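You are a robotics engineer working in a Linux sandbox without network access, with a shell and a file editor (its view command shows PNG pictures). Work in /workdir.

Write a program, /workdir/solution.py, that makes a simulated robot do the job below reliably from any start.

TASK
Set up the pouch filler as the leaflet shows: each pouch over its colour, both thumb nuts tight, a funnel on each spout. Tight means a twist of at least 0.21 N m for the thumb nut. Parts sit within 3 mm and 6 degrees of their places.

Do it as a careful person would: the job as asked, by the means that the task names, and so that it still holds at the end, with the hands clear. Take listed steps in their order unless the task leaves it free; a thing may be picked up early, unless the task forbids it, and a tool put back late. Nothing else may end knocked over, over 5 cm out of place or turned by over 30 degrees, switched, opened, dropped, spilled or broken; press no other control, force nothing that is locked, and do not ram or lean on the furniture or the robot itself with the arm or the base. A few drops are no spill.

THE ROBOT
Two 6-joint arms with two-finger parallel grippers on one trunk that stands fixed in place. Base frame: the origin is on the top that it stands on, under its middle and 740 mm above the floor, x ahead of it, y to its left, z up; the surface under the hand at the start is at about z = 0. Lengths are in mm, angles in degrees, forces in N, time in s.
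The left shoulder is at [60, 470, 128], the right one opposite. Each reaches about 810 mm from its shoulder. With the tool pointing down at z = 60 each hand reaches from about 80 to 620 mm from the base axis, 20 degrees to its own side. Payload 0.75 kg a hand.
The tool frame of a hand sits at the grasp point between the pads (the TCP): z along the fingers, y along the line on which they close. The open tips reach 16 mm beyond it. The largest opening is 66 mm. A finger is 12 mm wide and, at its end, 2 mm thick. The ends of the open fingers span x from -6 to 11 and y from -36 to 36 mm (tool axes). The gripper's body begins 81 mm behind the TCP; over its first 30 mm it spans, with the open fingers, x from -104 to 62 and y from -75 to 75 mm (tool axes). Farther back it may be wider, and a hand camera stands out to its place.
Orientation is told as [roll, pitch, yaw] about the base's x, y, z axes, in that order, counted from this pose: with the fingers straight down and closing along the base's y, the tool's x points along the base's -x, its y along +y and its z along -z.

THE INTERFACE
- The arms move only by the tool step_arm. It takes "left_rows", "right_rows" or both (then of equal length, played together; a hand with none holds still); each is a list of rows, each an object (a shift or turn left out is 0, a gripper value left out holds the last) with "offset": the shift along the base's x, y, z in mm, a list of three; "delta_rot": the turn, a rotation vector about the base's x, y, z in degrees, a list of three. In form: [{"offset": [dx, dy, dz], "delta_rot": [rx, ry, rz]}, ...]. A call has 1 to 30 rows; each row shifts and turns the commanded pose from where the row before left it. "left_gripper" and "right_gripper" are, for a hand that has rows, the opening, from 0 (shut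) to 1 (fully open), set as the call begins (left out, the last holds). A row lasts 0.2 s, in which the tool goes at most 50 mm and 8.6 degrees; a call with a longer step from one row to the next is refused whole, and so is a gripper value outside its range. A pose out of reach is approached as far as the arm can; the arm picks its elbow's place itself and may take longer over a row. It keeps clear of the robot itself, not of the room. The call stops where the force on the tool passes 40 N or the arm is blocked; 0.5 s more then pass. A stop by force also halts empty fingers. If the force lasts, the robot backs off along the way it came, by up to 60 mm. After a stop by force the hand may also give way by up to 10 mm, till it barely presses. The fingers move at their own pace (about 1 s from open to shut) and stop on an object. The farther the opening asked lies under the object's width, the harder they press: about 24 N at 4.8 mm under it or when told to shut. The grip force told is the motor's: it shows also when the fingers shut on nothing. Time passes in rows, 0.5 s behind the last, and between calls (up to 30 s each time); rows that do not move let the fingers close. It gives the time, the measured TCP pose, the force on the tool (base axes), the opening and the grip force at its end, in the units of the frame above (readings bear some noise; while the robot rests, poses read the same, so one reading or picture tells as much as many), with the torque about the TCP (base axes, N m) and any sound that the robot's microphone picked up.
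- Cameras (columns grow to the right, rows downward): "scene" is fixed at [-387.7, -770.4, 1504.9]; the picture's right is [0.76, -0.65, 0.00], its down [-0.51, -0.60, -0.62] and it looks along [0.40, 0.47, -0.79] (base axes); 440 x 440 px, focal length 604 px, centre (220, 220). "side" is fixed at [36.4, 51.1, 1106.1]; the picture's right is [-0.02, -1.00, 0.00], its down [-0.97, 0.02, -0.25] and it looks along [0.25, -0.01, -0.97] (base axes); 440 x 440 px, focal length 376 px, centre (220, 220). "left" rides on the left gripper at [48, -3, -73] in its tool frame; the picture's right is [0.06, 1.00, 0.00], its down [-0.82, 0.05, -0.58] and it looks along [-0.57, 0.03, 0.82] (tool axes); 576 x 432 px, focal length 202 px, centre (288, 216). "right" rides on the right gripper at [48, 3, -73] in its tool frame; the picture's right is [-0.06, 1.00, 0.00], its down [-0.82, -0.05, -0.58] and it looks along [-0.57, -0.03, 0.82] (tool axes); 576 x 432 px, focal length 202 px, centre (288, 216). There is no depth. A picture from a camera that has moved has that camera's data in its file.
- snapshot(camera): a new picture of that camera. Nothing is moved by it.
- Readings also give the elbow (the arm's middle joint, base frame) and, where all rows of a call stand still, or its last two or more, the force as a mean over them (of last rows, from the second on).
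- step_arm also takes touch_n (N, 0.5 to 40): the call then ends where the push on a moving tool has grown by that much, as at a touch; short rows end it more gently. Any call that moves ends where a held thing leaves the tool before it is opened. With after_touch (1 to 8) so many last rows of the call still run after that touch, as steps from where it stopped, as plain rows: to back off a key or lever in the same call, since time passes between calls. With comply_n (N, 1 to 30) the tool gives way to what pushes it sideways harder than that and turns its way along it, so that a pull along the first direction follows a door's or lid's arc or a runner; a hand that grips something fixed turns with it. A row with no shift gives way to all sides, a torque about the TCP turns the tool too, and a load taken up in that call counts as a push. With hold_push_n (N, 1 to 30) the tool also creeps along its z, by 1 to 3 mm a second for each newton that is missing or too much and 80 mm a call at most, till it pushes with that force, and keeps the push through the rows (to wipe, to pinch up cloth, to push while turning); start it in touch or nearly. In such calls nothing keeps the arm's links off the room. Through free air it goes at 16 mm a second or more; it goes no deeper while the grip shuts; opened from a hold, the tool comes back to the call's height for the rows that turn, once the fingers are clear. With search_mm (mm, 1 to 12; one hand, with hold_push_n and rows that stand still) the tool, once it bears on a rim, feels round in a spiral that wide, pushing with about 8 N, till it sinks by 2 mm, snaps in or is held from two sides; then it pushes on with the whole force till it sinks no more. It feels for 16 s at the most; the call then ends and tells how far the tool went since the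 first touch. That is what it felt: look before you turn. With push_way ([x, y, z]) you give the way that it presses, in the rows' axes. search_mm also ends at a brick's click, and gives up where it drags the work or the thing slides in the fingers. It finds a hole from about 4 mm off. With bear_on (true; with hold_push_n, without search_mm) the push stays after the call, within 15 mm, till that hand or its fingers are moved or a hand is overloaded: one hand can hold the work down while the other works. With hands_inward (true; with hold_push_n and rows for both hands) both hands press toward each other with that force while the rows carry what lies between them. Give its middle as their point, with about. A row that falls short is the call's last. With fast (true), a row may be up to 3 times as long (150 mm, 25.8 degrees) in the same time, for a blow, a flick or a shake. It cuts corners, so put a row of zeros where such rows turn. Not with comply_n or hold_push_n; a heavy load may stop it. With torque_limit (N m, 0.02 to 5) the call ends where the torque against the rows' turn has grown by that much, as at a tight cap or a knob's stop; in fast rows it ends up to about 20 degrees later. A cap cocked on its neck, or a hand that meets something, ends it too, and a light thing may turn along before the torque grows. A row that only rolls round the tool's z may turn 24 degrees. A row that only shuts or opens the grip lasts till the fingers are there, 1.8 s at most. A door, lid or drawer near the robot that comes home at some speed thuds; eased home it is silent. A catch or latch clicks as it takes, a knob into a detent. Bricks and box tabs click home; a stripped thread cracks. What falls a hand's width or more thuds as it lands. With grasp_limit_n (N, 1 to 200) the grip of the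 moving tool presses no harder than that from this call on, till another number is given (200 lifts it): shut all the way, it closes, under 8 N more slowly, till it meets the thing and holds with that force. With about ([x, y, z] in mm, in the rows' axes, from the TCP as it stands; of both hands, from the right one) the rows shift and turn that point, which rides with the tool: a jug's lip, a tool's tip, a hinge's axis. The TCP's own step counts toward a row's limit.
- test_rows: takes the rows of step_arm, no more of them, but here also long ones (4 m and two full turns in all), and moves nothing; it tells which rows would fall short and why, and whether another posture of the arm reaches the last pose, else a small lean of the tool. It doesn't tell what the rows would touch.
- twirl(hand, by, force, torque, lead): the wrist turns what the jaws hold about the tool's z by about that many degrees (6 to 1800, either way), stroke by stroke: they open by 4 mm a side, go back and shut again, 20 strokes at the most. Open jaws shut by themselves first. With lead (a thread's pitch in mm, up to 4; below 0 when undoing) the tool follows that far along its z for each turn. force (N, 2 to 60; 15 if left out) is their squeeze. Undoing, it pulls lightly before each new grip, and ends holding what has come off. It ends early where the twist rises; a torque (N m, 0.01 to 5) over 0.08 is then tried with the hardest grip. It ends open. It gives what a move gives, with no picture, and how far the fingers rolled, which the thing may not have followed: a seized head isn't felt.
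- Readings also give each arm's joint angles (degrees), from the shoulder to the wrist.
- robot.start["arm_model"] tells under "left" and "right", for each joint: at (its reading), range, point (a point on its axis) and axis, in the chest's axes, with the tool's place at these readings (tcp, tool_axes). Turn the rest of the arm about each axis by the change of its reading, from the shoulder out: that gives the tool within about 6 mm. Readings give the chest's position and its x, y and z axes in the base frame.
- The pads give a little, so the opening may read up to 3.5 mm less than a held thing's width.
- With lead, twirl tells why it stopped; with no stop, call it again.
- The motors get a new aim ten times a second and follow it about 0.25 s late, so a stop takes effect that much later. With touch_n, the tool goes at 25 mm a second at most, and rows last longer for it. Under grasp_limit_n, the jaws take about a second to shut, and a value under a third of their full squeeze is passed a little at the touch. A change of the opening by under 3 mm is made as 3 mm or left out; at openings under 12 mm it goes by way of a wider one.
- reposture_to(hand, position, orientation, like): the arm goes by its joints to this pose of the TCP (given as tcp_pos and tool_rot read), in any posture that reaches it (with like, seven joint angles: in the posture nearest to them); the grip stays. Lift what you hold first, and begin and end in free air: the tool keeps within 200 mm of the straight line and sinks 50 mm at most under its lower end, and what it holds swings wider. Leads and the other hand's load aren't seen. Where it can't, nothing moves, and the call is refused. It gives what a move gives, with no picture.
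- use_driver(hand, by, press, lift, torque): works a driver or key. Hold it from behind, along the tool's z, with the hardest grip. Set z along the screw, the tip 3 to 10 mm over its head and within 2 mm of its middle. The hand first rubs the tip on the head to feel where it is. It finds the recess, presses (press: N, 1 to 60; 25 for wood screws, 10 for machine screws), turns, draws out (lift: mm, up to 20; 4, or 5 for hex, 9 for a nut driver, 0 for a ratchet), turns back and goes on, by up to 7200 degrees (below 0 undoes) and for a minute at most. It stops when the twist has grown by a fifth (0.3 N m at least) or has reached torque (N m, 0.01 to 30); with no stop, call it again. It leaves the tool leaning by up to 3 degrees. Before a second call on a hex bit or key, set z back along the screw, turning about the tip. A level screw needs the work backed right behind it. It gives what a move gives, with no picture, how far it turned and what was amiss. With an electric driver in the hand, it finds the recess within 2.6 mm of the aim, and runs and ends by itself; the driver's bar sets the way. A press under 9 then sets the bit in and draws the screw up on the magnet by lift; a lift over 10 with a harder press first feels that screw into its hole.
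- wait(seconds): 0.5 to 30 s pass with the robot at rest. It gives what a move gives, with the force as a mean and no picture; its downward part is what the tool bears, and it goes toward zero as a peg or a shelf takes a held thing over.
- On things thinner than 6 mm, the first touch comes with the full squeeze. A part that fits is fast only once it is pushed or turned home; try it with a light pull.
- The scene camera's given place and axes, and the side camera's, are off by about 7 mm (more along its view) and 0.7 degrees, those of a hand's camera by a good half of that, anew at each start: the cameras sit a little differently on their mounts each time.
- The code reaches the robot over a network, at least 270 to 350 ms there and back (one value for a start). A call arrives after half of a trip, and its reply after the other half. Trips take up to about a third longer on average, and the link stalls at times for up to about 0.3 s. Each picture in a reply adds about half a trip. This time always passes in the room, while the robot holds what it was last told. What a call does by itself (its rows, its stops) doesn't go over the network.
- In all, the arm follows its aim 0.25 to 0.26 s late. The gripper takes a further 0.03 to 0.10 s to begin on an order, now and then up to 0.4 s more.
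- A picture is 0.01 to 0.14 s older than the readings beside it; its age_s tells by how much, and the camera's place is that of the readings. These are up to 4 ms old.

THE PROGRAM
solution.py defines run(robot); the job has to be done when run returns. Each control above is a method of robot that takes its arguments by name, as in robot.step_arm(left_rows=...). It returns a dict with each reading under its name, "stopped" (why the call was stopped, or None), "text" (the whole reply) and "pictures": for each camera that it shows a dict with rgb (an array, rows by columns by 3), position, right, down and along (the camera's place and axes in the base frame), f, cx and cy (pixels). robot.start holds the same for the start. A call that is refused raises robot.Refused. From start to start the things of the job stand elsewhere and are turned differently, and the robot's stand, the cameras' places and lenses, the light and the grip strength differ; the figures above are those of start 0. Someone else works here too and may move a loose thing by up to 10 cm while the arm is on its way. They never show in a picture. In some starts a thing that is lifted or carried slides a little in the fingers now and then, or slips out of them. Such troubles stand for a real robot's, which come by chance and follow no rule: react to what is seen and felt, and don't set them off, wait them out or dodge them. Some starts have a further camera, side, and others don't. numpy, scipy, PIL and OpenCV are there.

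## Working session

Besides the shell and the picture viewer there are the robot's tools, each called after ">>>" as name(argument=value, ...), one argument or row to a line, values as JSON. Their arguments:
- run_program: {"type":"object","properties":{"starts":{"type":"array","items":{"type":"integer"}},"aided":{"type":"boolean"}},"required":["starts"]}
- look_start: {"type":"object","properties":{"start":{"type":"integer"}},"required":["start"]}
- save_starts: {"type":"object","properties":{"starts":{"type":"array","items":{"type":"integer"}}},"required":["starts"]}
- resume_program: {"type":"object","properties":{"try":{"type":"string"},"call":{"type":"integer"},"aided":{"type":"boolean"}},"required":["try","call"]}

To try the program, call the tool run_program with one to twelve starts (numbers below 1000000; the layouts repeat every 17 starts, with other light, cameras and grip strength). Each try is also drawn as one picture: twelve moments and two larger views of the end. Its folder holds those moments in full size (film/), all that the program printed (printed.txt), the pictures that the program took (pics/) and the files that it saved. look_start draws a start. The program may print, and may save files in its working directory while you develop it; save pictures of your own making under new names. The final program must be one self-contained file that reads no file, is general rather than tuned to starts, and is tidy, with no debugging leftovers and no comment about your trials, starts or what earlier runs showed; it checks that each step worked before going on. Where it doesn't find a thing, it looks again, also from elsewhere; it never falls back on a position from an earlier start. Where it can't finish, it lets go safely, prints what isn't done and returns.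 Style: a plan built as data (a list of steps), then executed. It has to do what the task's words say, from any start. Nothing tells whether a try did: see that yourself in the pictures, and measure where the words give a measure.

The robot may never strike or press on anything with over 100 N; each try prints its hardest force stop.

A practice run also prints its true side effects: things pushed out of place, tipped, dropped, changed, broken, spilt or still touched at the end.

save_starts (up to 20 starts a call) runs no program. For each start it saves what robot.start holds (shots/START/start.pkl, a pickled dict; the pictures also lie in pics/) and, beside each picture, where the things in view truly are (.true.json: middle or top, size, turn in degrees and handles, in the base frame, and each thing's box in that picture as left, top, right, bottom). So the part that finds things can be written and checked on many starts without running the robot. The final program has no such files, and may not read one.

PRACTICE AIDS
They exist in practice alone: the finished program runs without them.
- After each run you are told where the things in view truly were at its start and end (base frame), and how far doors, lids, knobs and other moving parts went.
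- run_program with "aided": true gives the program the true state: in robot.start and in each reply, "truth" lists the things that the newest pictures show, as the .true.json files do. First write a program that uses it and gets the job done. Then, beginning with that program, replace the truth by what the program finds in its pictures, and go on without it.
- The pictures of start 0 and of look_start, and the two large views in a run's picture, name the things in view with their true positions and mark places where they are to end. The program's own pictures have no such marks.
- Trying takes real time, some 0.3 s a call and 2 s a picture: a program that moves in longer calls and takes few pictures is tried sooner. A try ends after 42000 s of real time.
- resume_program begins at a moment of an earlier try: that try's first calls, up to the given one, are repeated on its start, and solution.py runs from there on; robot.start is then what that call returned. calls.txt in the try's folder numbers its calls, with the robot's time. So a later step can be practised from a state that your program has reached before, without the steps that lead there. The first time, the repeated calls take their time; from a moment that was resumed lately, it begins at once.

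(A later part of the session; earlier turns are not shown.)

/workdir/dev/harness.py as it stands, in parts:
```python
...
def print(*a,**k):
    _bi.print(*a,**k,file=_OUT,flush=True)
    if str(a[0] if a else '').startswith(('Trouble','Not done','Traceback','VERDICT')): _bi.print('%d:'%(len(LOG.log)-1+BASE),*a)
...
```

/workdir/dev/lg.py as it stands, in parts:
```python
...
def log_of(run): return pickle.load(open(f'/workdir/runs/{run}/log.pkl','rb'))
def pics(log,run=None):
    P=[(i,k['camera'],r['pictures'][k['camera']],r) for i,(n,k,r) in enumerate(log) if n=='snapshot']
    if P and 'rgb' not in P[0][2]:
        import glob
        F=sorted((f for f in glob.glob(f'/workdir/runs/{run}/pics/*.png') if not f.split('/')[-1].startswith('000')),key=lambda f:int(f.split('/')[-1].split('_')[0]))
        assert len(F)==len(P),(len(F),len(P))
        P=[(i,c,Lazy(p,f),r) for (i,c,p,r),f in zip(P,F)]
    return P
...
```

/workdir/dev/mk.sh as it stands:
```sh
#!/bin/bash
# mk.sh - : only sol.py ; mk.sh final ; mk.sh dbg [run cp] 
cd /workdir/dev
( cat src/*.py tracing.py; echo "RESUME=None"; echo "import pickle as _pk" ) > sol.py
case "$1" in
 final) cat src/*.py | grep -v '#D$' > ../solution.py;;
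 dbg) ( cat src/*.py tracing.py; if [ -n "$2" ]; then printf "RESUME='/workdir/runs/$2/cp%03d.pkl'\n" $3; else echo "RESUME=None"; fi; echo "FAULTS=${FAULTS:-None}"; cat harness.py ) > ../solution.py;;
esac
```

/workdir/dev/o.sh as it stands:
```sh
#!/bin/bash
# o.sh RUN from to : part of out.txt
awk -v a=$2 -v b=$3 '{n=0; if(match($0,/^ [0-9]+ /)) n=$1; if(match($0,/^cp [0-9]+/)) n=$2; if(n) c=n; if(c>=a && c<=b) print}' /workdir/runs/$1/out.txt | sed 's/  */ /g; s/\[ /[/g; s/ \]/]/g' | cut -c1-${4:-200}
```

```bash
cd /workdir/dev; cat src/g_bench.py src/h_skills.py
```

```text
# ------------------------------------------------------- keeping track of the things

FLAT = np.array([20, 20, 0.05, 0.02, 0.02, 10])
IN_HAND = np.array([3, 0.7, 3, 1.5, 6, 8])
STANDING = np.array([6, 6, 0.6, 0.02, 0.02, 5])
LYING = np.array([6, 6, 1.5, 5, 5, 5])
UPSET = np.array([6, 6, 5, 7, 7, 7])
IN_SEAT = np.array([0.8, 0.8, 3, 3, 3, 0.5])
ON_STUD = np.array([0.5, 0.5, 3, 1, 1, 12])
LOCAL = np.array([2, 2, 2, 0.3, 0.3, 0.3])
KINDS = {"stand": (STAND, 1), "holder": (HOLDER, 1),
         **{name: (part.shape, part.count) for name, part in PARTS.items()}}


def doubt_of(thing):
    """How far a thing that has been seen may be off."""
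    return STANDING if tilt_of(thing.pose) < 1 else LYING


def alike(shape, pose):
    """The poses in which the shape looks, and works, as in this one."""
    return pose @ turns(shape.period if shape.period > 45 else 1)


def closest(poses, pose):
    return poses[(poses[:, :3, :3] * pose[:3, :3]).sum((1, 2)).argmax()]


def sits_at(thing, target, sideways, turned, high=4.0):
    """Whether the thing is this near the target and not above it; a nut may have gone on down."""
    miss = gap(closest(alike(thing.shape, target), thing.pose), thing.pose)
    height = carry(inv(target) @ thing.pose, thing.shape.feet)[:, Z].max()
    return norm(miss[:2]) < sideways and norm(miss[3:]) < turned and -10 < height < high


class Bench:
    """Both arms, and where the things are. seated holds the poses of parts relative to the stand."""

    def __init__(self, robot):
        self.robot = robot
        self.arms = [Arm(robot, hand) for hand in ("left", "right")]
        self.scene, self.seated, self.last_seen = [], {}, {}
        self.room = self.stand = self.busy = None
        self.tours = 0

    @property
    def things(self):
        """The scene without the leaflets."""
        return [thing for thing in self.scene if thing.name in KINDS]

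    @property
    def planner(self):
        return Planner(self.room, self.scene)

    def loose(self, name):
        return [thing for thing in self.scene if thing.name == name and thing not in self.seated]

    def travel(self, arm, joints, opening=None):
        """Takes the arm to these joint readings, around what stands in the way."""
        if self.busy not in (None, arm):
            self.park()
        self.busy = arm
        way = [joints]
        if self.room:
            hand = hand_balls(max(arm.opening, opening or 0), arm.held)
            way = self.planner.route(arm, arm.joints, joints, hand)
            if way is None:
                raise Trouble("no free way was found for the %s arm" % arm.hand)
        for waypoint in way:
            if waypoint is way[-1] or abs(waypoint - arm.joints).max() > 1:
                arm.go(waypoint, 25 if arm.held else 40, opening=opening)

    def park(self):
        if self.busy:
            self.travel(self.busy, station(self.busy, PARK))
        self.busy = None

    def tour(self):
        """Pictures of the whole table from both hands; each tour takes them from other places."""
        views, random = [], np.random.default_rng(self.tours)
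        for arm in self.arms:
            pictures, arm.slip = [], np.zeros(6)
            for numbers in SURVEY:
                joints = station(arm, numbers + random.uniform(-1, 1, 6) * (25, 25, 0, 20, 0, 0))
                if not self.tours or leeway(joints).min() < 0:
                    joints = station(arm, numbers)
                self.travel(arm, joints, 66)
                pictures.append(arm.picture())
            if arm.tone is None:
                arm.tone = table_tone(pictures)
            views += [View(arm, picture, arm.opening) for picture in pictures]
        self.tours += 1
        return views

    def views_of(self, pose):
        """Pictures of one place from all sides."""
        views = []
        for arm in self.arms[::-1]:
            for joints in self.planner.viewpoints(arm, *pose[:2, 3]):
                self.travel(arm, joints, 66)
                arm.slip = np.zeros(6)
                views.append(self.look(arm))
        return views

    def first_survey(self):
        """Tours the table till everything that the job needs has been found; gives the pictures."""
        for arm in self.arms:
            arm.forget_aim()
            arm.go(station(arm, PARK), opening=66)
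        views = []
        for _ in range(3):
            views += self.tour()
            self.interpret(views)
            if not any(self.lacking(name) for name in ("stand", *PARTS)):
                break
        self.note_stand()
        return views

    def interpret(self, views):
        """Finds the arms' errors, the room and the things in the first pictures."""
        bridge = Thing("bridge", BRIDGE, guesses(views, BRIDGE, True, 1, -1)[0])
        self.scene = [bridge]
        adjust(views, self.scene, {bridge: FLAT}, (24, 20, 14, 10, 6, 4), arms=self.arms)
        self.room = Room(views)
        self.scene += self.room.leaflets
        for names, reaches in (("stand", "rack", "holder"), (5, 3, 2)), (PARTS, (3, 2, 2)):
            for name in names:
                self.complete(views, name)
            spreads = {thing: FLAT if thing.shape.radius > 90 else spread_of(thing) for thing in self.things}
            adjust(views, self.scene, spreads, reaches, arms=self.arms)
        self.room.note_clutter(self.scene)

    def lacking(self, name):
        return KINDS[name][1] - sum(thing.name == name for thing in self.scene)

    def likely_poses(self, views, name, most, least=0.4):
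        """Where on the table a further thing of this kind may be."""
        shape = KINDS[name][0]
        taken = footprint([thing for thing in self.scene if thing.shape.colour == shape.colour], 0)
        return guesses(views, shape, self.room.within(15) & ~taken, most, least)

    def complete(self, views, name, poses=()):
        """Looks for the things of this kind that the scene lacks, on the table and near the poses."""
        count = self.lacking(name)
        if count:
            poses = [*self.likely_poses(views, name, count + 3), *poses]
            self.scene += find(views, self.scene, name, KINDS[name][0], count, poses)

    def survey_again(self):
        """Looks the whole table over, to learn what has moved and to find what is lost."""
        views = self.tour()
        if self.stand in self.scene and refit(views, self.scene, self.stand, FLAT)[0] < 0.4:
            self.forget(self.stand)
        self.complete(views, "stand")
        self.note_stand()
        self.review(views)
        self.complete(views, "holder")
        for name in filter(self.lacking, PARTS):
            origin = self.last_seen[name] if name in self.last_seen else self.likely_poses(views, name, 1, -1)[0]
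            closer = views + self.views_of(origin)
            self.complete(closer, name, tumbles(closer, self.scene, PARTS[name].shape, origin))
        self.room.note_bare(views)
        self.room.note_clutter(self.scene)
        trace_scene(self)  #D

    def review(self, views):
        """Follows the things that have shifted, and forgets those that are gone."""
        for thing in [thing for thing in self.things if thing is not self.stand]:
            before = thing.pose
            if thing not in self.seated:
                refit(views, self.scene, thing, doubt_of(thing), tries=1)
            elif follow(views, self.scene, thing, UPSET, 0.5, 0.2):
                self.note_seated(thing)
                if not sits_at(thing, before, 3.5, 6):
                    del self.seated[thing]
            share, size = support(views, self.scene, thing)
            trace_survey(thing, share, size)  #D
            if share < (0.2 if thing in self.seated else SHOWN) and size > 10:
                self.forget(thing)

    def note_stand(self):
        """Lets the stand's x axis point to the robot's left, and the seated parts follow it."""
        self.stand = next(iter(self.loose("stand")), None)
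        if not self.stand:
            raise Trouble("the stand was not found")
        if self.stand.pose[1, 0] < 0:
            self.stand.pose = self.stand.pose @ spin(Z, 180)
        for thing, pose in self.seated.items():
            thing.pose = self.stand.pose @ pose

    def note_seated(self, thing):
        self.seated[thing] = inv(self.stand.pose) @ thing.pose

    def forget(self, thing):
        self.last_seen[thing.name] = thing.bearer.tool @ thing.pose if thing.bearer else thing.pose
        self.scene.remove(thing)
        self.seated.pop(thing, None)

    def look(self, arm, thing=None, spread=None):
        """Takes a picture and fits the hand's pose to it, with its load or with the given thing."""
        view = View(arm, arm.picture(), arm.opening)
        view.spread, view.error = LOCAL, arm.slip
        view.locate()
        if arm.held:
            self.check_hold(view, arm.held)
        fixed = [other for other in self.things if other is not thing and not other.bearer]
        spreads, guess = {thing: spread} if thing else {}, thing and thing.pose
        adjust([view], self.scene, spreads, (6, 4, 2.5, 2), fixed)
        if thing and support([view], self.scene, thing)[0] < 0.7:
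            thing.pose = guess
            refit([view], self.scene, thing, spread, tries=8)
            follow([view], self.scene, thing, UPSET, 0.5, 0.2)
        arm.joints, arm.slip = view.joints, view.error
        trace(self, view, thing, arm.held)  #D
        return view

    def confirm(self, view, things, complaint):
        """Raises Trouble if the picture speaks against these things' poses."""
        shares, sizes = np.transpose([support([view], self.scene, thing) for thing in things])
        if shares @ sizes < 0.42 * sizes.sum() - 1:
            raise Trouble(complaint)

    def check_hold(self, view, thing):
        """Follows a thing that has slid in the fingers."""
        arm = view.arm
        if not arm.bears(thing.name):
            raise Trouble("the %s has left the fingers" % thing.name)
        if thing.name in POUCHES:
            thing.squash = min((arm.opening + 3.9) / 19.2, 1)
            follow([view], self.scene, thing, IN_HAND, 0.6, 0.12, slack=7)
        else:
            follow([view], self.scene, thing, IN_HAND, 0.8, 0.12)


# --------------------------------------------------------------- picking and placing

TWIST_AIM, TWIST_ENOUGH = 0.3, 0.24


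def above(pose, height):
    return shift(z=height) @ pose


def goal_for(move, target):
    """The tool pose next to the planned one that brings the held thing to the target."""
    return closest(alike(move.thing.shape, target) @ inv(move.thing.pose), move.place)


def approach(bench, move):
    """Brings the open fingers around the move's thing, checking on the way that it is still there."""
    arm, thing = move.arm, move.thing
    grasp = inv(thing.pose) @ move.pick
    bench.travel(arm, arm.joints_at(above(move.pick, HOVER)), PARTS[thing.name].opening)
    for height, within in (HOVER, 2.5), (27, 2), (15, 1.2):
        arm.settle(above(thing.pose @ grasp, height), within, 2)
        bench.confirm(bench.look(arm, thing, doubt_of(thing)), [thing],
                      "the %s is no longer where it was seen" % thing.name)
    arm.reach(above(thing.pose @ grasp, 6))
    if arm.settle(thing.pose @ grasp, 1, 5) > 5:
        raise Trouble("the fingers did not get around the " + thing.name)
    return grasp


def clasp(arm, name):
    """Shuts the fingers; tells whether they have the part where it is to be held."""
    arm.grip(0, grasp_limit_n=PARTS[name].squeeze)
    arm.grip(0)
    return -5 < arm.opening - PARTS[name].width < 4


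def pick(bench, move):
    """Takes up the move's thing; tells whether that worked."""
    arm, thing = move.arm, move.thing
    grasp = approach(bench, move)
    if not clasp(arm, thing.name):
        print("  missed", arm.opening)  #D
        let_go(arm, thing.name)
        return False
    print("  gripped", arm.opening, gap(thing.pose @ grasp, arm.tool)[:3].round(1), arm.reading[arm.hand + "_finger_force"])  #D
    thing.pose, thing.bearer = inv(arm.tool) @ thing.pose, arm
    thing.pose = shift(y=-(thing.pose @ grasp @ shift(*PAD))[Y, 3]) @ thing.pose
    arm.held = thing
    arm.rise(15, HOVER)
    bench.look(arm)
    return True


def let_go(arm, name):
    """Opens the hand and draws it up a little."""
    if arm.held:
        arm.held.pose, arm.held.bearer, arm.held = arm.tool @ arm.held.pose, None, None
    arm.grip(min(PARTS[name].width + 14, 66))
    arm.rise(8, 17, 28)


def put_down(bench, move):
    """Sets the held thing on the table at the move's target."""
    arm, thing = move.arm, move.thing
    bench.travel(arm, arm.joints_at(above(goal_for(move, move.target), 40)))
    bench.look(arm)
    for height in (20, 9, 2):
        arm.reach(above(goal_for(move, move.target), height))
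    arm.press(3)
    let_go(arm, thing.name)
    thing.pose = closest(alike(thing.shape, move.target), thing.pose)
    bench.confirm(bench.look(arm, thing, doubt_of(thing)), [thing],
                  "the %s did not stay where it was set down" % thing.name)
    arm.rise(HOVER - 28)


def is_caught(arm):
    """Whether the held part stays put when the hand tries to shift it sideways."""
    start = arm.tool
    moved = []
    for step in (4, -4):
        arm.reach(shift(y=step) @ start)
        moved.append(arm.tool[Y, 3])
    arm.relax()
    print(" wiggle %.1f" % (moved[0] - moved[1]), end="")  #D
    return moved[0] - moved[1] < 2


def insert(arm, goal, depth):
    """Lowers the held part into a seat whose mouth is depth above the goal; tells whether it went in.

    A pouch is let down without a push, which would shift it in its wide pocket.
    """
    def say(tag):  #D
        print("    " + tag, gap(goal, arm.tool)[:3].round(1), end="")  #D
    arm.settle(above(goal, depth + 5), 1.2 if arm.held.name in POUCHES else 0.9, 5)
    say("over")  #D
    for height in np.linspace(depth, 4, int(depth / 11) + 2):
        arm.reach(above(goal, height))
        blocked = gap(goal, arm.tool)[Z] > height + 5
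        if blocked:
            break
    say("z%.0f" % height)  #D
    if arm.held.name in POUCHES:
        return not blocked and arm.settle(above(goal, 2), 0.9, 6) < 4
    arm.press(6)
    bearing = gap(goal, arm.tool)[Z]
    say("press")  #D
    if bearing < 3 and (arm.held.name != "nut" or is_caught(arm)):
        return True
    arm.press(6, search_mm=6)
    height = gap(goal, arm.tool)[Z]
    say("search")  #D
    if arm.held.name == "nut":
        return (height < 4 or height < bearing - 2.5) and is_caught(arm)
    return height < 7


def seat(bench, move, depth):
    """Sets the held part into its seat on the stand and lets go of it."""
    arm, thing, entry = move.arm, move.thing, PARTS[move.thing.name].entry
    bench.travel(arm, arm.joints_at(above(goal_for(move, move.target), entry)))
    for _ in range(3):
        for height in (entry, depth + 12):
            arm.settle(above(goal_for(move, move.target), height), 3, 2)
            view = bench.look(arm)
            bench.confirm(view, [bench.stand, *bench.seated], "the stand is no longer where it was seen")
        went_in = insert(arm, goal_for(move, move.target), depth)
        print("  end", gap(goal_for(move, move.target), arm.tool).round(1))  #D
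        if went_in:
            let_go(arm, thing.name)
            return
        arm.rise(10, 20)
    raise Trouble("the %s did not go into its seat" % thing.name)


def measure(bench, arm, thing, target):
    """Measures a part that the hand has just left at the target, and draws the hand up."""
    target = thing.pose = closest(alike(thing.shape, target), thing.pose)
    spread = STANDING if thing.name in POUCHES else ON_STUD if thing.name == "nut" else IN_SEAT
    view = bench.look(arm, thing, spread)
    print("  result", gap(target, thing.pose).round(1))  #D
    bench.confirm(view, [thing], "the %s is not in its seat" % thing.name)
    arm.rise(HOVER - 28)


def snug_up(arm, idle):
    """Turns a nut that has met its seat on in small steps; gives the twist that it then has borne."""
    opening, twists = arm.opening, [0.0]
    while len(twists) < 10:
        arm.roll(2, 2)
        twists.append(arm.twist - idle)
        if np.mean(twists[-2:]) > TWIST_AIM or arm.opening > opening + 0.6:
            break
    print("  twists", np.round(twists, 2), "idle %.2f" % idle, arm.opening - opening)  #D
    return np.convolve(twists, [0.5, 0.5]).max()


def screw_down(arm):
    """Turns the nut between the open fingers stroke by stroke till it is tight."""
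    idle = []
    for _ in range(14):
        arm.roll(-45 * int((arm.rolled + 166) / 45), 23)
        if not clasp(arm, "nut"):
            raise Trouble("the fingers missed the nut")
        if not arm.roll(min(142 - arm.rolled, 270), 9, torque_limit=0.15):
            idle.append(arm.twist)
        elif snug_up(arm, np.clip(np.median(idle or [0.04]), 0, 0.12)) > TWIST_ENOUGH:
            print("  strokes", len(idle))  #D
            return arm.relax()
        arm.relax()
        arm.grip(PARTS["nut"].opening)
    raise Trouble("the nut did not get tight")
```

```bash
cd /workdir/dev; cat src/i_run.py tracing.py harness.py; cat t7.py lg.py
```

```text
# ------------------------------------------------------------------------- the plan

class Seat:
    """The step that seats a part at a pose on the stand; the seat's mouth is depth above it."""

    def __init__(self, name, at, depth):
        self.name, self.at, self.depth = name, at, depth
        self.words = "seating the %s at %+.0f mm along the stand" % (name, at[X, 3])
        self.thing, self.tries = None, 0

    def done(self, bench):
        return self.thing in bench.seated

    def advance(self, bench, plan):
        if self.accept(bench):
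            return
        move, final = next_move(bench, plan, self)
        print("STEP" if final else "RELAY", move.thing.name, move.arm.hand, "%.1f" % move.cost, move.pick[:2, 3].round(), move.place[:2, 3].round(), "lean %.0f>%.0f" % (180 - tilt_of(move.pick), 180 - tilt_of(move.place)), "tilt %.0f>%.0f" % (tilt_of(move.thing.pose), tilt_of(move.target)))  #D
        if not pick(bench, move):
            return
        if not final:
            return put_down(bench, move)
        seat(bench, move, self.depth)
        measure(bench, move.arm, move.thing, move.target)
        self.accept(bench)
        self.tries += 1

    def accept(self, bench):
        """Notes a part that sits in the seat. A pouch stands free there; the seat locates the others."""
        target, free = bench.stand.pose @ self.at, self.name in POUCHES
        sideways = min(2 + 0.3 * self.tries, 2.8) if free else 3
        for thing in bench.loose(self.name):
            if sits_at(thing, target, sideways, 4.5):
                if not free:
                    thing.pose = closest(alike(thing.shape, target), thing.pose)
                self.thing = thing
                bench.note_seated(thing)
        return self.done(bench)


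class Tighten:
    """The step that screws the nut of an earlier step down to a pose on the stand."""

    name = None

    def __init__(self, seating, at):
        self.seating, self.at, self.thing = seating, at, None
        self.words = "tightening the nut at %+.0f mm along the stand" % at[X, 3]

    def done(self, bench):
        return self.thing in bench.seated

    def advance(self, bench, plan):
        nut, target = self.seating.thing, bench.stand.pose @ self.at
        move = bench.planner.move(bench.arms, nut, nut.pose)
        if not move:
            raise Trouble("no way to the nut was found")
        print("TIGHTEN", move.arm.hand)  #D
        approach(bench, move._replace(pick=above(move.pick, target[Z, 3] + 1 - nut.pose[Z, 3])))
        screw_down(move.arm)
        let_go(move.arm, "nut")
        measure(bench, move.arm, nut, target)
        if sits_at(nut, target, 3, 6, 2.8):
            self.thing, nut.pose = nut, closest(alike(NUT, target), nut.pose)
        bench.note_seated(nut)


class Inspect:
    """The step that checks from all sides that the seated parts are still in their places."""

    name, words = None, "checking the finished filler"

    def __init__(self):
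        self.checked = None

    def done(self, bench):
        return self.checked == set(bench.seated)

    def advance(self, bench, plan):
        seated = set(bench.seated)
        bench.review(bench.views_of(bench.stand.pose))
        if seated != set(bench.seated):
            raise Trouble("a part has left its seat")
        self.checked = seated


def slot_colours(views, stand):
    """Reads the strips on the stand's side: which pouch belongs over each slot."""
    greenness = np.zeros(len(SLOTS_X))
    for view, side in itertools.product(views, (-1, 1)):
        points = carry(stand.pose, np.array([[(x + dx, 65.5 * side, 7) for dx in (-15, 0, 15)] for x in SLOTS_X]))
        pixels, depth = view.project(points)
        facing = side * (view.camera[:3, 3] - stand.pose[:3, 3]) @ stand.pose[:3, 1] > 100
        shown = facing & (depth > 20) & (pixels > 0).all(-1) & (pixels < view.size).all(-1)
        greenness += (shown * (view.share("kale", pixels) - view.share("carrot", pixels))).sum(1)
    print("greenness", greenness)  #D
    return ["kale" if rank < 2 else "carrot" for rank in np.argsort(np.argsort(-greenness))]


def make_plan(colours):
    """The leaflet's steps, in its order."""
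    bridge_top = POST_SHOULDER + BRIDGE_THICK
    plan = [Seat("rack", shift(z=8), 6)]
    plan += [Seat(colour, shift(x, 0, 12) @ spin(Z, 90), 36) for colour in POUCHES
             for x, marked in zip(SLOTS_X[::-1], colours[::-1]) if marked == colour]
    plan.append(Seat("bridge", shift(z=POST_SHOULDER), POST_TOP - POST_SHOULDER))
    for x in (POST_X, -POST_X):
        plan.append(Seat("nut", shift(x, 0, POST_TOP - 4.6), 4.6))
        plan.append(Tighten(plan[-1], shift(x, 0, bridge_top)))
    plan += [Seat("funnel", shift(x, 0, bridge_top - 9.5), 11) for x in SLOTS_X]
    return plan + [Inspect()]


def best_move(bench, later, things, target):
    """The next move that gets one of the things to the target, and whether it ends there.

    later is the planner for the scene in which the part is to be seated.
    """
    direct = cheapest(later.move(bench.arms, thing, target) for thing in things)
    if direct and direct.cost < 5:
        return direct, True
    relay = cheapest(bench.planner.relay(bench.arms, thing, later.without(thing), target) for thing in things)
    if direct and not (relay and relay.cost < direct.cost - 1.5):
        return direct, True
    return relay, False


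def early_move(bench, plan):
    """Thinks the plan through; gives a move for a part that the earlier ones would shut in."""
    later, spoken_for = bench.planner, []
    for step in plan:
        things = [thing for thing in bench.loose(step.name) if thing not in spoken_for]
        if step.done(bench) or not things:
            continue
        target = bench.stand.pose @ step.at
        if step.name in ("bridge", "nut"):
            move, final = best_move(bench, later, things, target)
            if move and not final:
                return move
        else:
            move = cheapest(later.move(bench.arms, thing, target) for thing in things)
        thing = move.thing if move else things[0]
        spoken_for.append(thing)
        later = Planner(bench.room, later.without(thing).things + [Thing(thing.name, thing.shape, target)])
    return None


def strays(bench):
    """The parts that are on the stand but not seated, from the top down."""
    things = [thing for name in PARTS for thing in bench.loose(name)
              if (abs(carry(inv(bench.stand.pose), thing.middle[None])[0, :2]) < (175, 72)).all()]
    return sorted(things, key=lambda thing: -carry(thing.pose, thing.shape.corners)[:, Z].max())


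def next_move(bench, plan, step):
    """The next move toward seating the step's part, and whether it ends in the seat."""
    planner, things, target = bench.planner, bench.loose(step.name), bench.stand.pose @ step.at
    if not things:
        raise Trouble("no loose %s was found" % step.name)
    for stray in strays(bench):
        move, final = best_move(bench, planner, [stray], target) if stray in things else (None, False)
        move = move or planner.relay(bench.arms, stray, planner.without(stray))
        if move:
            return move, final
    move, final = early_move(bench, plan) if step is plan[0] else None, False
    if not move:
        move, final = best_move(bench, planner, things, target)
    move = move or cheapest(planner.relay(bench.arms, thing, planner.without(thing)) for thing in things)
    if not move:
        raise Trouble("no way to take the %s was found" % step.name)
    return move, final


def free_hand(bench):
    """Takes the working hand up out of whatever it was doing, and sets its load on the table."""
    arm = bench.busy
    if not arm:
        return
    if arm.held and not arm.bears(arm.held.name):
        bench.forget(arm.held)
        arm.held = None
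    if not arm.held:
        arm.relax()
        arm.grip(min(arm.opening + 14, 66))
    arm.rise(8, 22, HOVER)
    if arm.held:
        put_down(bench, bench.planner.set_aside(arm, bench.planner))


def execute(bench, plan):
    """Works through the plan; after trouble it looks the table over again and takes the step up afresh."""
    rounds, shaken = Counter(), False
    while True:
        step = next((step for step in plan if not step.done(bench)), None)
        if not shaken: checkpoint(bench, plan)  #D
        rounds[step] += 1
        if step is None or rounds[step] > 20:
            return
        try:
            if shaken:
                free_hand(bench)
                bench.survey_again()
                shaken = False
                if rounds[step] > 9: return  #D
            else:
                step.advance(bench, plan)
        except Trouble as trouble:
            print("Trouble in %s: %s" % (step.words, trouble))
            shaken = True


def run(robot):
    bench = Bench(robot)
    if RESUME: return execute(*restore(bench))  #D
    views = bench.first_survey()
    trace_scene(bench)  #D
    plan = make_plan(slot_colours(views, bench.stand))
    del views  #D
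    execute(bench, plan)
    bench.park()
    for step in plan:
        if not step.done(bench):
            print("Not done:", step.words)


TR=[]
def draw(v,scene,k=1,reach=2.5):
    im=cv2.resize(v.image[...,:3].astype(np.uint8),None,fx=k,fy=k,interpolation=cv2.INTER_CUBIC)
    for t in scene+v.fingers:
        if t.bearer not in(None,v.arm) or t.name=='leaflet': continue
        m=v.match(t,scene,reach)
        if m:
            for p,f,o in zip(v.project(m.points)[0],m.found,m.offsets):
                cv2.circle(im,tuple(np.round(((p+.5)*k-.5)*8).astype(int)),7 if k>1 else 5,(0,255,0) if f and abs(o)<.7 else (255,255,0) if f else (255,0,0),-1,shift=3)
    return im
TN={'funnel':'small funnel','kale':'kale pouch','carrot':'carrot pouch'}
def err(t,p):
    mid=carry(p,t.shape.middle[None])[0]
    c=[x for x in LOG.truth or [] if TN.get(t.name,t.name) in x['name']]
    if not c: return ''
    c=min(c,key=lambda x:norm(x['centre']-mid)); d=(heading_of(p)-c['yaw']+90)%180-90
    return ' e%s y%.1f t%.1f/%s'%((mid-c['centre']-GAUGE).round(1),d if t.shape.period>45 else 0,tilt_of(p),c['tilt'])
GAUGE=np.zeros(3)
def trace(bench,view,*things):
    out=''; tag=__import__('sys')._getframe(2).f_code.co_name
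    if tag=='views_of': return
    if tag=='seat' or tag=='measure': things=(max([bench.stand,*bench.seated],key=lambda t:support([view],bench.scene,t)[1]),)+things
    for t in things:
        if t: out+=' %s s%.2f/%d'%(t.name,*support([view],bench.scene,t))+err(t,view.tool@t.pose if t.bearer else t.pose)
    n=len(LOG.log)-1+BASE; print(' %d %s'%(n,tag),out,'slip',view.arm.slip.round(1))
    cv2.imwrite('t%03d_%s.jpg'%(n,tag),draw(view,bench.scene,2)[...,::-1])
def trace_survey(t,share,size):
    if share<.6: print('  survey',t.name,t.middle.round(),'%.2f/%d'%(share,size))
def trace_scene(b):
    global GAUGE
    c=[x for e in LOG.log if isinstance(e[2],dict) for x in e[2].get('truth') or [] if 'stand' in x['name']]
    if c and b.stand: GAUGE=np.r_[(b.stand.middle-c[-1]['centre'])[:2],0]
    print('scene',*['%s%s%s'%(t.name[:3],t.middle[:2].round().astype(int),'T%d'%tilt_of(t.pose) if tilt_of(t.pose)>3 else '') for t in b.scene if t not in b.seated and t.name in KINDS],'gauge',GAUGE[:2].round(1))
BASE=0
def checkpoint(b,plan):
    n=len(LOG.log)-1+BASE; i=lambda t:b.scene.index(t) if t in b.scene else None
    D=dict(n=n,gauge=GAUGE,arms=[{k:v for k,v in a.__dict__.items() if k not in('robot','held')} for a in b.arms],busy=b.busy and b.busy.hand,
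      scene=[(t.name,t.pose,t.shape.corners if t.name=='leaflet' else None) for t in b.scene],seated={i(t):p for t,p in b.seated.items()},
      room={k:v for k,v in b.room.__dict__.items() if k!='leaflets'},plan=[(s.name,i(getattr(s,'thing',None))) for s in plan])
    _pk.dump(D,open('cp%03d.pkl'%n,'wb')); print('cp',n,end=' ')
def restore(b,path=None):
    global GAUGE,BASE
    D=_pk.load(open(path or RESUME,'rb')); GAUGE=D['gauge']; BASE=D['n']
    for a,d in zip(b.arms,D['arms']): a.__dict__.update(d)
    b.busy=next((a for a in b.arms if a.hand==D['busy']),None)
    b.scene=[Thing(n,Shape(('pale',c)) if n=='leaflet' else KINDS[n][0],p) for n,p,c in D['scene']]
    b.seated={b.scene[i]:p for i,p in D['seated'].items()}; b.stand=b.loose('stand')[0]
    b.room=Room.__new__(Room); b.room.__dict__.update(D['room'])
    plan=make_plan(['carrot','carrot','kale','kale'])
    for s,(n,i) in zip(plan,D['plan']): s.thing=None if i is None else b.scene[i]
    return b,plan
FINDS=[]
def trace_find(scored): FINDS[:]=sorted(scored,key=lambda x:-x[0])


import pickle as _pk, time as _time, traceback as _tb, builtins as _bi
np.set_printoptions(precision=2,suppress=True,linewidth=170)
_OUT=open('out.txt','w')
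def print(*a,**k):
    _bi.print(*a,**k,file=_OUT,flush=True)
    if str(a[0] if a else '').startswith(('Trouble','Not done','Traceback','VERDICT')): _bi.print('%d:'%(len(LOG.log)-1+BASE),*a)
class Logged:
    def __init__(s,robot):
        s._r=robot; s.start=robot.start; s.Refused=robot.Refused; s.log=[('start',{},robot.start)]; s.truth={}
    def __getattr__(s,n):
        f=getattr(s._r,n)
        def g(**k):
            try: r=f(**k)
            except s.Refused as e:
                s.log.append((n,k,str(e))); raise
            s.log.append((n,k,{**r,'pictures':{c:{a:b for a,b in p.items() if a!='rgb'} for c,p in (r.get('pictures') or {}).items()}}))
            if r.get('truth'): s.truth=r['truth']
            return r
        return g
def verdict(T):
    st=[t for t in T if 'stand' in t['name']]
    if not st: return ''
    S=shift(*st[0]['centre'][:2],0)@spin(Z,st[0]['yaw']%180); out=[]
    for t in T:
        k=[k for k in ('rack','bridge','pouch','nut','small funnel') if k in t['name']]
        if not k: continue
        k=k[0]; p=carry(inv(S),np.array([t['centre']]))[0]
        xs={'rack':[0],'bridge':[0],'nut':[-150,150]}.get(k,SLOTS_X); x=min(xs,key=lambda x:abs(x-p[0]))
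        d=p-(x,0,{'rack':28,'bridge':124,'pouch':72,'nut':139}.get(k,148)); y=(t['yaw']-st[0]['yaw']+90*(k=='pouch')+90)%180-90 if k in('rack','bridge','pouch') else 0
        out.append('%s%.1f%s%s'%(k[-6:][0],norm(d),'y%d'%y if abs(y)>1 else '','t%d'%t['tilt'] if t['tilt']>1 else ''))
    return ' '.join(out)
_play=Arm.play; _F=dict(thing=None,left=0,rng=None,n=0)
def _faulty(s,poses,opening=None,**o):
    if FAULTS and s.held and opening is None:
        rng=_F['rng']=_F['rng'] or np.random.default_rng(int(abs(LOG.start['left_tcp_pos'][1]*1000+LOG.start['right_tcp_pos'][0]*10))+FAULTS[2])
        if _F['thing']!=id(s.held.pose) and _F['thing'] is not s.held or _F.get('free'):
            _F.update(thing=s.held,free=False,left=int(rng.integers(2,13)) if rng.random()<FAULTS[0] and _F['n']<FAULTS[1] else -1)
        _F['left']-=1
        if _F['left']==0:
            _F['n']+=1; _play(s,poses[:int(rng.integers(1,len(poses)+1))]); _play(s,[s.aim]*3,min(s.opening+16,66)); _play(s,[s.aim]*3,0)
            raise Trouble('INJECTED drop of %s at %s'%(s.held.name,(s.tool@s.held.pose)[:3,3].round()))
    if not s.held: _F['free']=True
    return _play(s,poses,opening,**o)
Arm.play=_faulty
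_run=run
def run(robot):
    r=Logged(robot); globals()['LOG']=r; t0=_time.process_time()
    try: _run(r)
    except Exception: print('Traceback',_tb.format_exc()[-900:])
    finally: _pk.dump(r.log,open('log.pkl','wb'))
    print('VERDICT',verdict(r.truth),'cpu %.0f'%(_time.process_time()-t0))
from lg import *
import glob
def bench_at(run,n):
    L=log_of(run)
    class R: start=L[0][2]
    b=Bench(R); f=max((f for f in glob.glob(f'/workdir/runs/{run}/cp*.pkl') if int(f.split('cp')[-1][:-4])<=n),key=lambda f:int(f.split('cp')[-1][:-4]))
    restore(b,f); return b,L
def views_in(b,L,a,z,run):
    A={x.hand:x for x in b.arms}
    return [View(A[c],p,r[c+'_gripper_width'] if c+'_gripper_width' in r else 66) for i,c,p,r in pics(L,run) if a<=i<=z]
if __name__=='__main__':
  for run,n,z,slot in (('018_start0',477,533,0),('018_start3',278,335,1)):
    b,L=bench_at(run,n); V=views_in(b,L,n,z,run); print(len(V))
    tgt=b.stand.pose@shift(SLOTS_X[slot],0,55)@spin(Z,90)
    T=[t for t in L[z-2][2].get('truth') or L[z-3][2]['truth'] if 'carrot' in t['name']]; print([(t['centre'],t['tilt'],t['yaw']) for t in T],sol.GAUGE)
    t=min(b.loose('carrot'),key=lambda t:abs(t.pose[1,3]-(-37 if slot==0 else -314))); b.forget(t)
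    t0=time.time(); P=tumbles(V,b.scene,t.shape,tgt); print(time.time()-t0)
    F=find(V,b.scene,'carrot',t.shape,1,P); print(time.time()-t0)
    for m,x in sol.FINDS[:14]: print('%.0f'%m,x.middle.round(),'%.0f %.0f'%(tilt_of(x.pose),heading_of(x.pose)),np.round(support(V,b.scene,x),2))
    print(len(sol.FINDS))
import pickle,sys,time,os
os.system('/workdir/dev/mk.sh -')
from sol import *
import sol
from mont import montage
np.set_printoptions(precision=2,suppress=True,linewidth=170)
def log_of(run): return pickle.load(open(f'/workdir/runs/{run}/log.pkl','rb'))
def pics(log,run=None):
    P=[(i,k['camera'],r['pictures'][k['camera']],r) for i,(n,k,r) in enumerate(log) if n=='snapshot']
    if P and 'rgb' not in P[0][2]:
        import glob
        F=sorted((f for f in glob.glob(f'/workdir/runs/{run}/pics/*.png') if not f.split('/')[-1].startswith('000')),key=lambda f:int(f.split('/')[-1].split('_')[0]))
        assert len(F)==len(P),(len(F),len(P))
        P=[(i,c,Lazy(p,f),r) for (i,c,p,r),f in zip(P,F)]
    return P
class Lazy(dict):
    def __init__(s,p,f): super().__init__(p); s.f=f
    def __missing__(s,k): return cv2.imread(s.f)[...,::-1].copy()
```

```bash
cd /workdir/dev; ls ../runs | tail -8; ./o.sh 019_start26 0 200 220 | head -70
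```

```text
017_start0
018_start0
018_start1
018_start3
019_start19
019_start22
019_start26
019_start27
scene bri[203 47] sta[354 133] rac[282 469] hol[440 402] kal[211 -209] kal[470 -223] car[454 -140] car[336 -232] nut[478 0] nut[567 -132] fun[569 398] fun[401 568] fun[102 283] fun[547 529] gauge [-3.2 5.3]
greenness [-3.3 -4.69 8.99 8.44]
cp 53 RELAY nut right 3.1 [477. -1.] [121. 76.] lean 20>20 tilt 0>0
 57 approach nut s0.97/28 e[1.5 -2.7 1.7] y0.0 t0.0/0 slip [-1.8 -2.2 0. -0.6 -0.4 0.1]
 59 approach nut s0.97/29 e[1.3 -2.8 2.5] y0.0 t0.0/0 slip [-1.4 -2.3 0.9 -0.4 -0.3 0.2]
 62 approach nut s0.87/30 e[1.2 -2.9 3.] y0.0 t0.0/0 slip [-1.8 -2.5 1.4 -0.4 -0.3 0.2]
 gripped 27.7 [-0.4 -0.3 -2.7] 31.0
 69 pick nut s0.94/16 e[1.3 -1.4 4.3] y0.0 t0.5/0 slip [-1.2 -2.2 2.4 -0.2 0. 0.1]
 72 put_down nut s0.94/16 e[-0.9 -3.1 0.6] y0.0 t0.2/1 slip [-1.3 0.1 1.1 0.1 0. 0.1]
 82 put_down nut s0.77/29 e[0.7 -2.3 -0.3] y0.0 t0.0/0 slip [-0.2 0.9 1.3 0.2 0. 0.]
cp 83 STEP rack left 0.9 [286. 470.] [358. 133.] lean 0>0 tilt 0>0
 follow rack 0.37>0.56 kept
 87 approach rack s0.37/74 e[-2.4 -98.1 0.6] y1.0 t0.0/0 slip [-1. -0.7 0.4 -0.3 0.4 0.3]
Trouble in seating the rack at +0 mm along the stand: the rack is no longer where it was seen
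 survey rack [270. 453. 21.] 0.48/417
 survey funnel [103. 282. 28.] 0.57/252
scene bri[203 47] sta[354 133] rac[270 453] hol[441 402] kal[211 -209] kal[470 -223] car[454 -140] car[337 -232] nut[120 79] nut[567 -132] fun[569 398] fun[401 568] fun[103 282] fun[547 528] gauge [-3. 5.1]
cp 141 STEP rack left 0.9 [273. 453.] [358. 133.] lean 0>0 tilt 0>0
 follow rack 0.44>0.45 kept
 145 approach rack s0.44/96 e[-0.2 -113.1 0.7] y0.9 t0.0/0 slip [0.7 -0.6 0.2 0. 0.5 0.1]
 follow rack 0.41>0.44 kept
 147 approach rack s0.41/70 e[-0. -113. 0.7] y0.9 t0.0/0 slip [0.8 -0.3 0.3 -0. 0.4 0.1]
 follow rack 0.44>0.45 kept
 149 approach rack s0.44/51 e[-0.8 -113. 0.7] y0.8 t0.0/0 slip [-0.5 -0.2 0.3 -0.1 0.3 -0.]
 missed 12.1
cp 157 STEP rack left 0.9 [274. 453.] [358. 133.] lean 0>0 tilt 0>0
 follow rack 0.45>0.45 kept
 160 approach rack s0.45/97 e[-0.2 -113.1 0.5] y0.9 t0.0/0 slip [0.7 -0.5 0.3 -0. 0.4 0.1]
 follow rack 0.42>0.43 kept
 163 approach rack s0.42/72 e[0.1 -112.9 0.6] y0.9 t0.0/0 slip [0.6 -0.4 0.2 -0. 0.4 0.1]
 follow rack 0.45>0.45 kept
 166 approach rack s0.45/50 e[-0.5 -112.9 0.6] y0.8 t0.0/0 slip [0.2 -0.3 0.1 -0.1 0.3 0.]
 missed 12.1
cp 174 STEP rack left 0.9 [274. 452.] [358. 133.] lean 0>0 tilt 0>0
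 follow rack 0.45>0.45 kept
 177 approach rack s0.45/97 e[0.1 -113.3 0.5] y0.9 t0.0/0 slip [0.9 -0.5 0.1 -0.1 0.4 0.1]
 follow rack 0.41>0.41 kept
 180 approach rack s0.41/68 e[0.3 -113. 0.6] y0.9 t0.0/0 slip [0.7 -0.1 0. -0. 0.4 0.]
 follow rack 0.44>0.45 kept
 182 approach rack s0.44/51 e[-0.3 -113. 1.] y0.8 t0.0/0 slip [0.3 -0.3 0. -0.1 0.3 -0.]
 missed 12.1
cp 190 STEP rack left 0.9 [275. 451.] [358. 133.] lean 0>0 tilt 0>0
 follow rack 0.44>0.44 kept
 193 approach rack s0.44/96 e[0.2 -113.7 0.7] y0.9 t0.0/0 slip [1.1 -0.3 0.3 -0. 0.5 0.1]
 follow rack 0.41>0.44 kept
 196 approach rack s0.41/69 e[0.3 -113.7 0.7] y0.9 t0.0/0 slip [0.9 -0.2 0.5 -0. 0.4 0.]
 follow rack 0.42>0.43 kept
 198 approach rack s0.42/54 e[-0.4 -113.7 0.6] y0.8 t0.0/0 slip [-0.1 -0.3 0.1 -0.1 0.3 -0.]
 missed 12.1
```

```bash
cd /workdir/dev; ./o.sh 019_start27 250 460 220 | head -90; ls ../runs/019_start27 | head -80 | tr '\n' ' '
```

```text
 253 pick kale s0.63/64 e[-1.4 -0.8 -3.] y-0.7 t0.4/0 slip [-1.5 0.6 -0.3 -0.1 -0.2 0.1]
 follow kale 0.59>0.79 kept
 258 seat stand s0.98/45 e[0. 0. -0.7] y0.1 t0.0/0 kale s0.60/57 e[-0.9 0.5 -2.1] y-0.9 t0.4/0 slip [2.2 0.6 0.1 -0.1 0.2 0.1]
 260 seat stand s0.71/46 e[0. 0. -0.7] y0.1 t0.0/0 kale s0.60/58 e[-0.2 -0.3 -1.8] y-1.1 t0.1/0 slip [2.4 -0.1 0.3 0. 0.3 -0.]
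 over [0.6 0.7 42.2] z4 [-0.5 -0.7 3.7] end [0.7 0.1 0.4 0.1 0.2 -0.2]
 274 measure stand s0.95/42 e[0. 0. -0.7] y0.1 t0.0/0 kale s0.95/36 e[-0.7 -0. -0.9] y-1.6 t0.0/0 slip [1.7 0.8 0.4 -0.1 0.2 0.1]
 result [-0.6 -1.5 -0.1 -0. 0. 0.3]
cp 275 STEP kale right 0.3 [402. -361.] [344. 33.] lean 20>20 tilt 0>0
 280 approach kale s0.78/80 e[-0.8 -0.9 -0.1] y-0.6 t0.0/0 slip [-1. -1. -0.9 -0.2 0. -0.1]
 283 approach kale s0.86/89 e[-0.4 -0.1 -0.2] y-0.4 t0.0/0 slip [-1.2 -0.4 -0.8 -0.2 -0.1 0.]
 286 approach kale s0.89/92 e[-0.6 -0.1 -0.2] y-0.8 t0.0/0 slip [-0.9 -0.5 -0.8 0. -0.1 0.]
 gripped 10.8 [1.1 -1.2 4.6] 7.9
 follow kale 0.45>0.78 kept
 297 pick kale s0.45/76 e[0.9 0. -0.9] y-4.5 t0.4/1 slip [-0.8 -1. -1.2 -0.1 0.1 -0.1]
Trouble in seating the kale at +28 mm along the stand: stopped in row 5 (right hand): the held thing left the tool; the commanded pose is now the measured one
scene bri[87 -178] sta[344 5] hol[420 303] car[262 -250] car[211 -361] nut[475 -115] nut[217 111] fun[378 261] fun[555 346] fun[330 453] fun[98 77] kal[355 20]T53 gauge [-1.5 -1.1]
cp 377 Trouble in seating the kale at +28 mm along the stand: no way to take the kale was found
 survey funnel [98. 77. 27.] 0.60/227
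scene bri[87 -178] sta[343 5] hol[420 303] car[262 -250] car[211 -361] nut[474 -115] nut[217 111] fun[379 261] fun[555 346] fun[330 453] fun[98 77] kal[355 20]T53 gauge [-1.7 -0.9]
cp 431 Trouble in seating the kale at +28 mm along the stand: no way to take the kale was found
scene bri[87 -178] sta[344 5] hol[420 305] car[262 -249] car[211 -361] nut[475 -115] nut[217 111] fun[378 261] fun[555 346] fun[330 452] fun[98 77] kal[355 20]T53 gauge [-1.4 -1.2]
calls.txt cp053.pkl cp088.pkl cp124.pkl cp156.pkl cp197.pkl cp233.pkl cp275.pkl cp377.pkl cp431.pkl cp486.pkl cp541.pkl film film.png log.pkl out.txt pics printed.txt solution.py t059_approach.jpg t062_approach.jpg t065_approach.jpg t072_pick.jpg t077_put_down.jpg t087_put_down.jpg t093_approach.jpg t096_approach.jpg t099_approach.jpg t110_pick.jpg t113_put_down.jpg t123_put_down.jpg t128_approach.jpg t131_approach.jpg t133_approach.jpg t143_pick.jpg t145_put_down.jpg t155_put_down.jpg t162_approach.jpg t165_approach.jpg t168_approach.jpg t175_pick.jpg t181_seat.jpg t183_seat.jpg t196_measure.jpg t202_approach.jpg t204_approach.jpg t206_approach.jpg t213_pick.jpg t217_seat.jpg t220_seat.jpg t232_measure.jpg t237_approach.jpg t240_approach.jpg t243_approach.jpg t253_pick.jpg t258_seat.jpg t260_seat.jpg t274_measure.jpg t280_approach.jpg t283_approach.jpg t286_approach.jpg t297_pick.jpg 
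```

```bash
cd /workdir/dev; cat tm.py; cat mont.py; python tm.py 019_start26 87,145,147,149 "(0,0,1152,864)" 0.5; cp /workdir/v/a.png /workdir/v/b.png; python - <<'E'
from lg import *
L=log_of('019_start27')
P=pics(L,'019_start27')
print([(i,c) for i,c,p,r in P if 300<i<380])
ims=[p['rgb'] for i,c,p,r in P if 355<i<378]
print(len(ims))
import numpy as np
rows=[np.hstack(ims[k:k+3]) for k in range(0,len(ims)-2,3)]
cv2.imwrite('/workdir/v/a.png',np.vstack(rows[:3])[...,::-1])
E
```

```text
import sys,glob,cv2
from mont import montage
run=sys.argv[1]; F=sorted(glob.glob(f'/workdir/runs/{run}/t*.jpg'))
ns=[int(x) for x in sys.argv[2].split(',')]
F=[f for f in F if int(f.split('/t')[-1].split('_')[0]) in ns]
box=eval(sys.argv[3]) if len(sys.argv)>3 else (0,0,576,432); sc=float(sys.argv[4]) if len(sys.argv)>4 else .5
montage([cv2.imread(f)[2*box[1]:2*box[3],2*box[0]:2*box[2],::-1] for f in F],'/workdir/v/a.png',min(3,len(F)),sc,[f.split('/')[-1] for f in F])
import sys,pickle,numpy as np,cv2
def montage(ims,out,cols=3,scale=1.0,labels=None):
    ims=[cv2.resize(np.ascontiguousarray(i),None,fx=scale,fy=scale,interpolation=cv2.INTER_CUBIC if scale>=1 else cv2.INTER_AREA) for i in ims]
    H=max(i.shape[0] for i in ims);W=max(i.shape[1] for i in ims)
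    M=np.zeros((H*((len(ims)+cols-1)//cols),W*cols,3),np.uint8)
    for k,i in enumerate(ims):
        i=i.copy()
        cv2.putText(i,str(labels[k] if labels else k),(4,14),0,0.5,(255,0,0),1)
        M[k//cols*H:k//cols*H+i.shape[0],k%cols*W:k%cols*W+i.shape[1]]=i
    cv2.imwrite(out,M[...,::-1])
if __name__=='__main__':
    log,shots=pickle.load(open(sys.argv[1]+'/log.pkl','rb'))
    idx=eval(sys.argv[2]) if len(sys.argv)>2 else range(len(shots))
    rows=int(sys.argv[3]) if len(sys.argv)>3 else 432
    montage([shots[i]['rgb'][:rows] for i in idx],'/workdir/v/a.png',labels=[f"{i} {shots[i]['tag']}" for i in idx])
[(308, 'left'), (310, 'left'), (312, 'left'), (314, 'left'), (316, 'left'), (318, 'left'), (320, 'left'), (322, 'left'), (324, 'left'), (326, 'left'), (328, 'left'), (330, 'left'), (333, 'right'), (335, 'right'), (337, 'right'), (339, 'right'), (341, 'right'), (343, 'right'), (345, 'right'), (347, 'right'), (349, 'right'), (351, 'right'), (353, 'right'), (355, 'right'), (357, 'right'), (359, 'right'), (361, 'right'), (363, 'right'), (365, 'right'), (369, 'left'), (371, 'left'), (373, 'left'), (375, 'left'), (377, 'left')]
10
```

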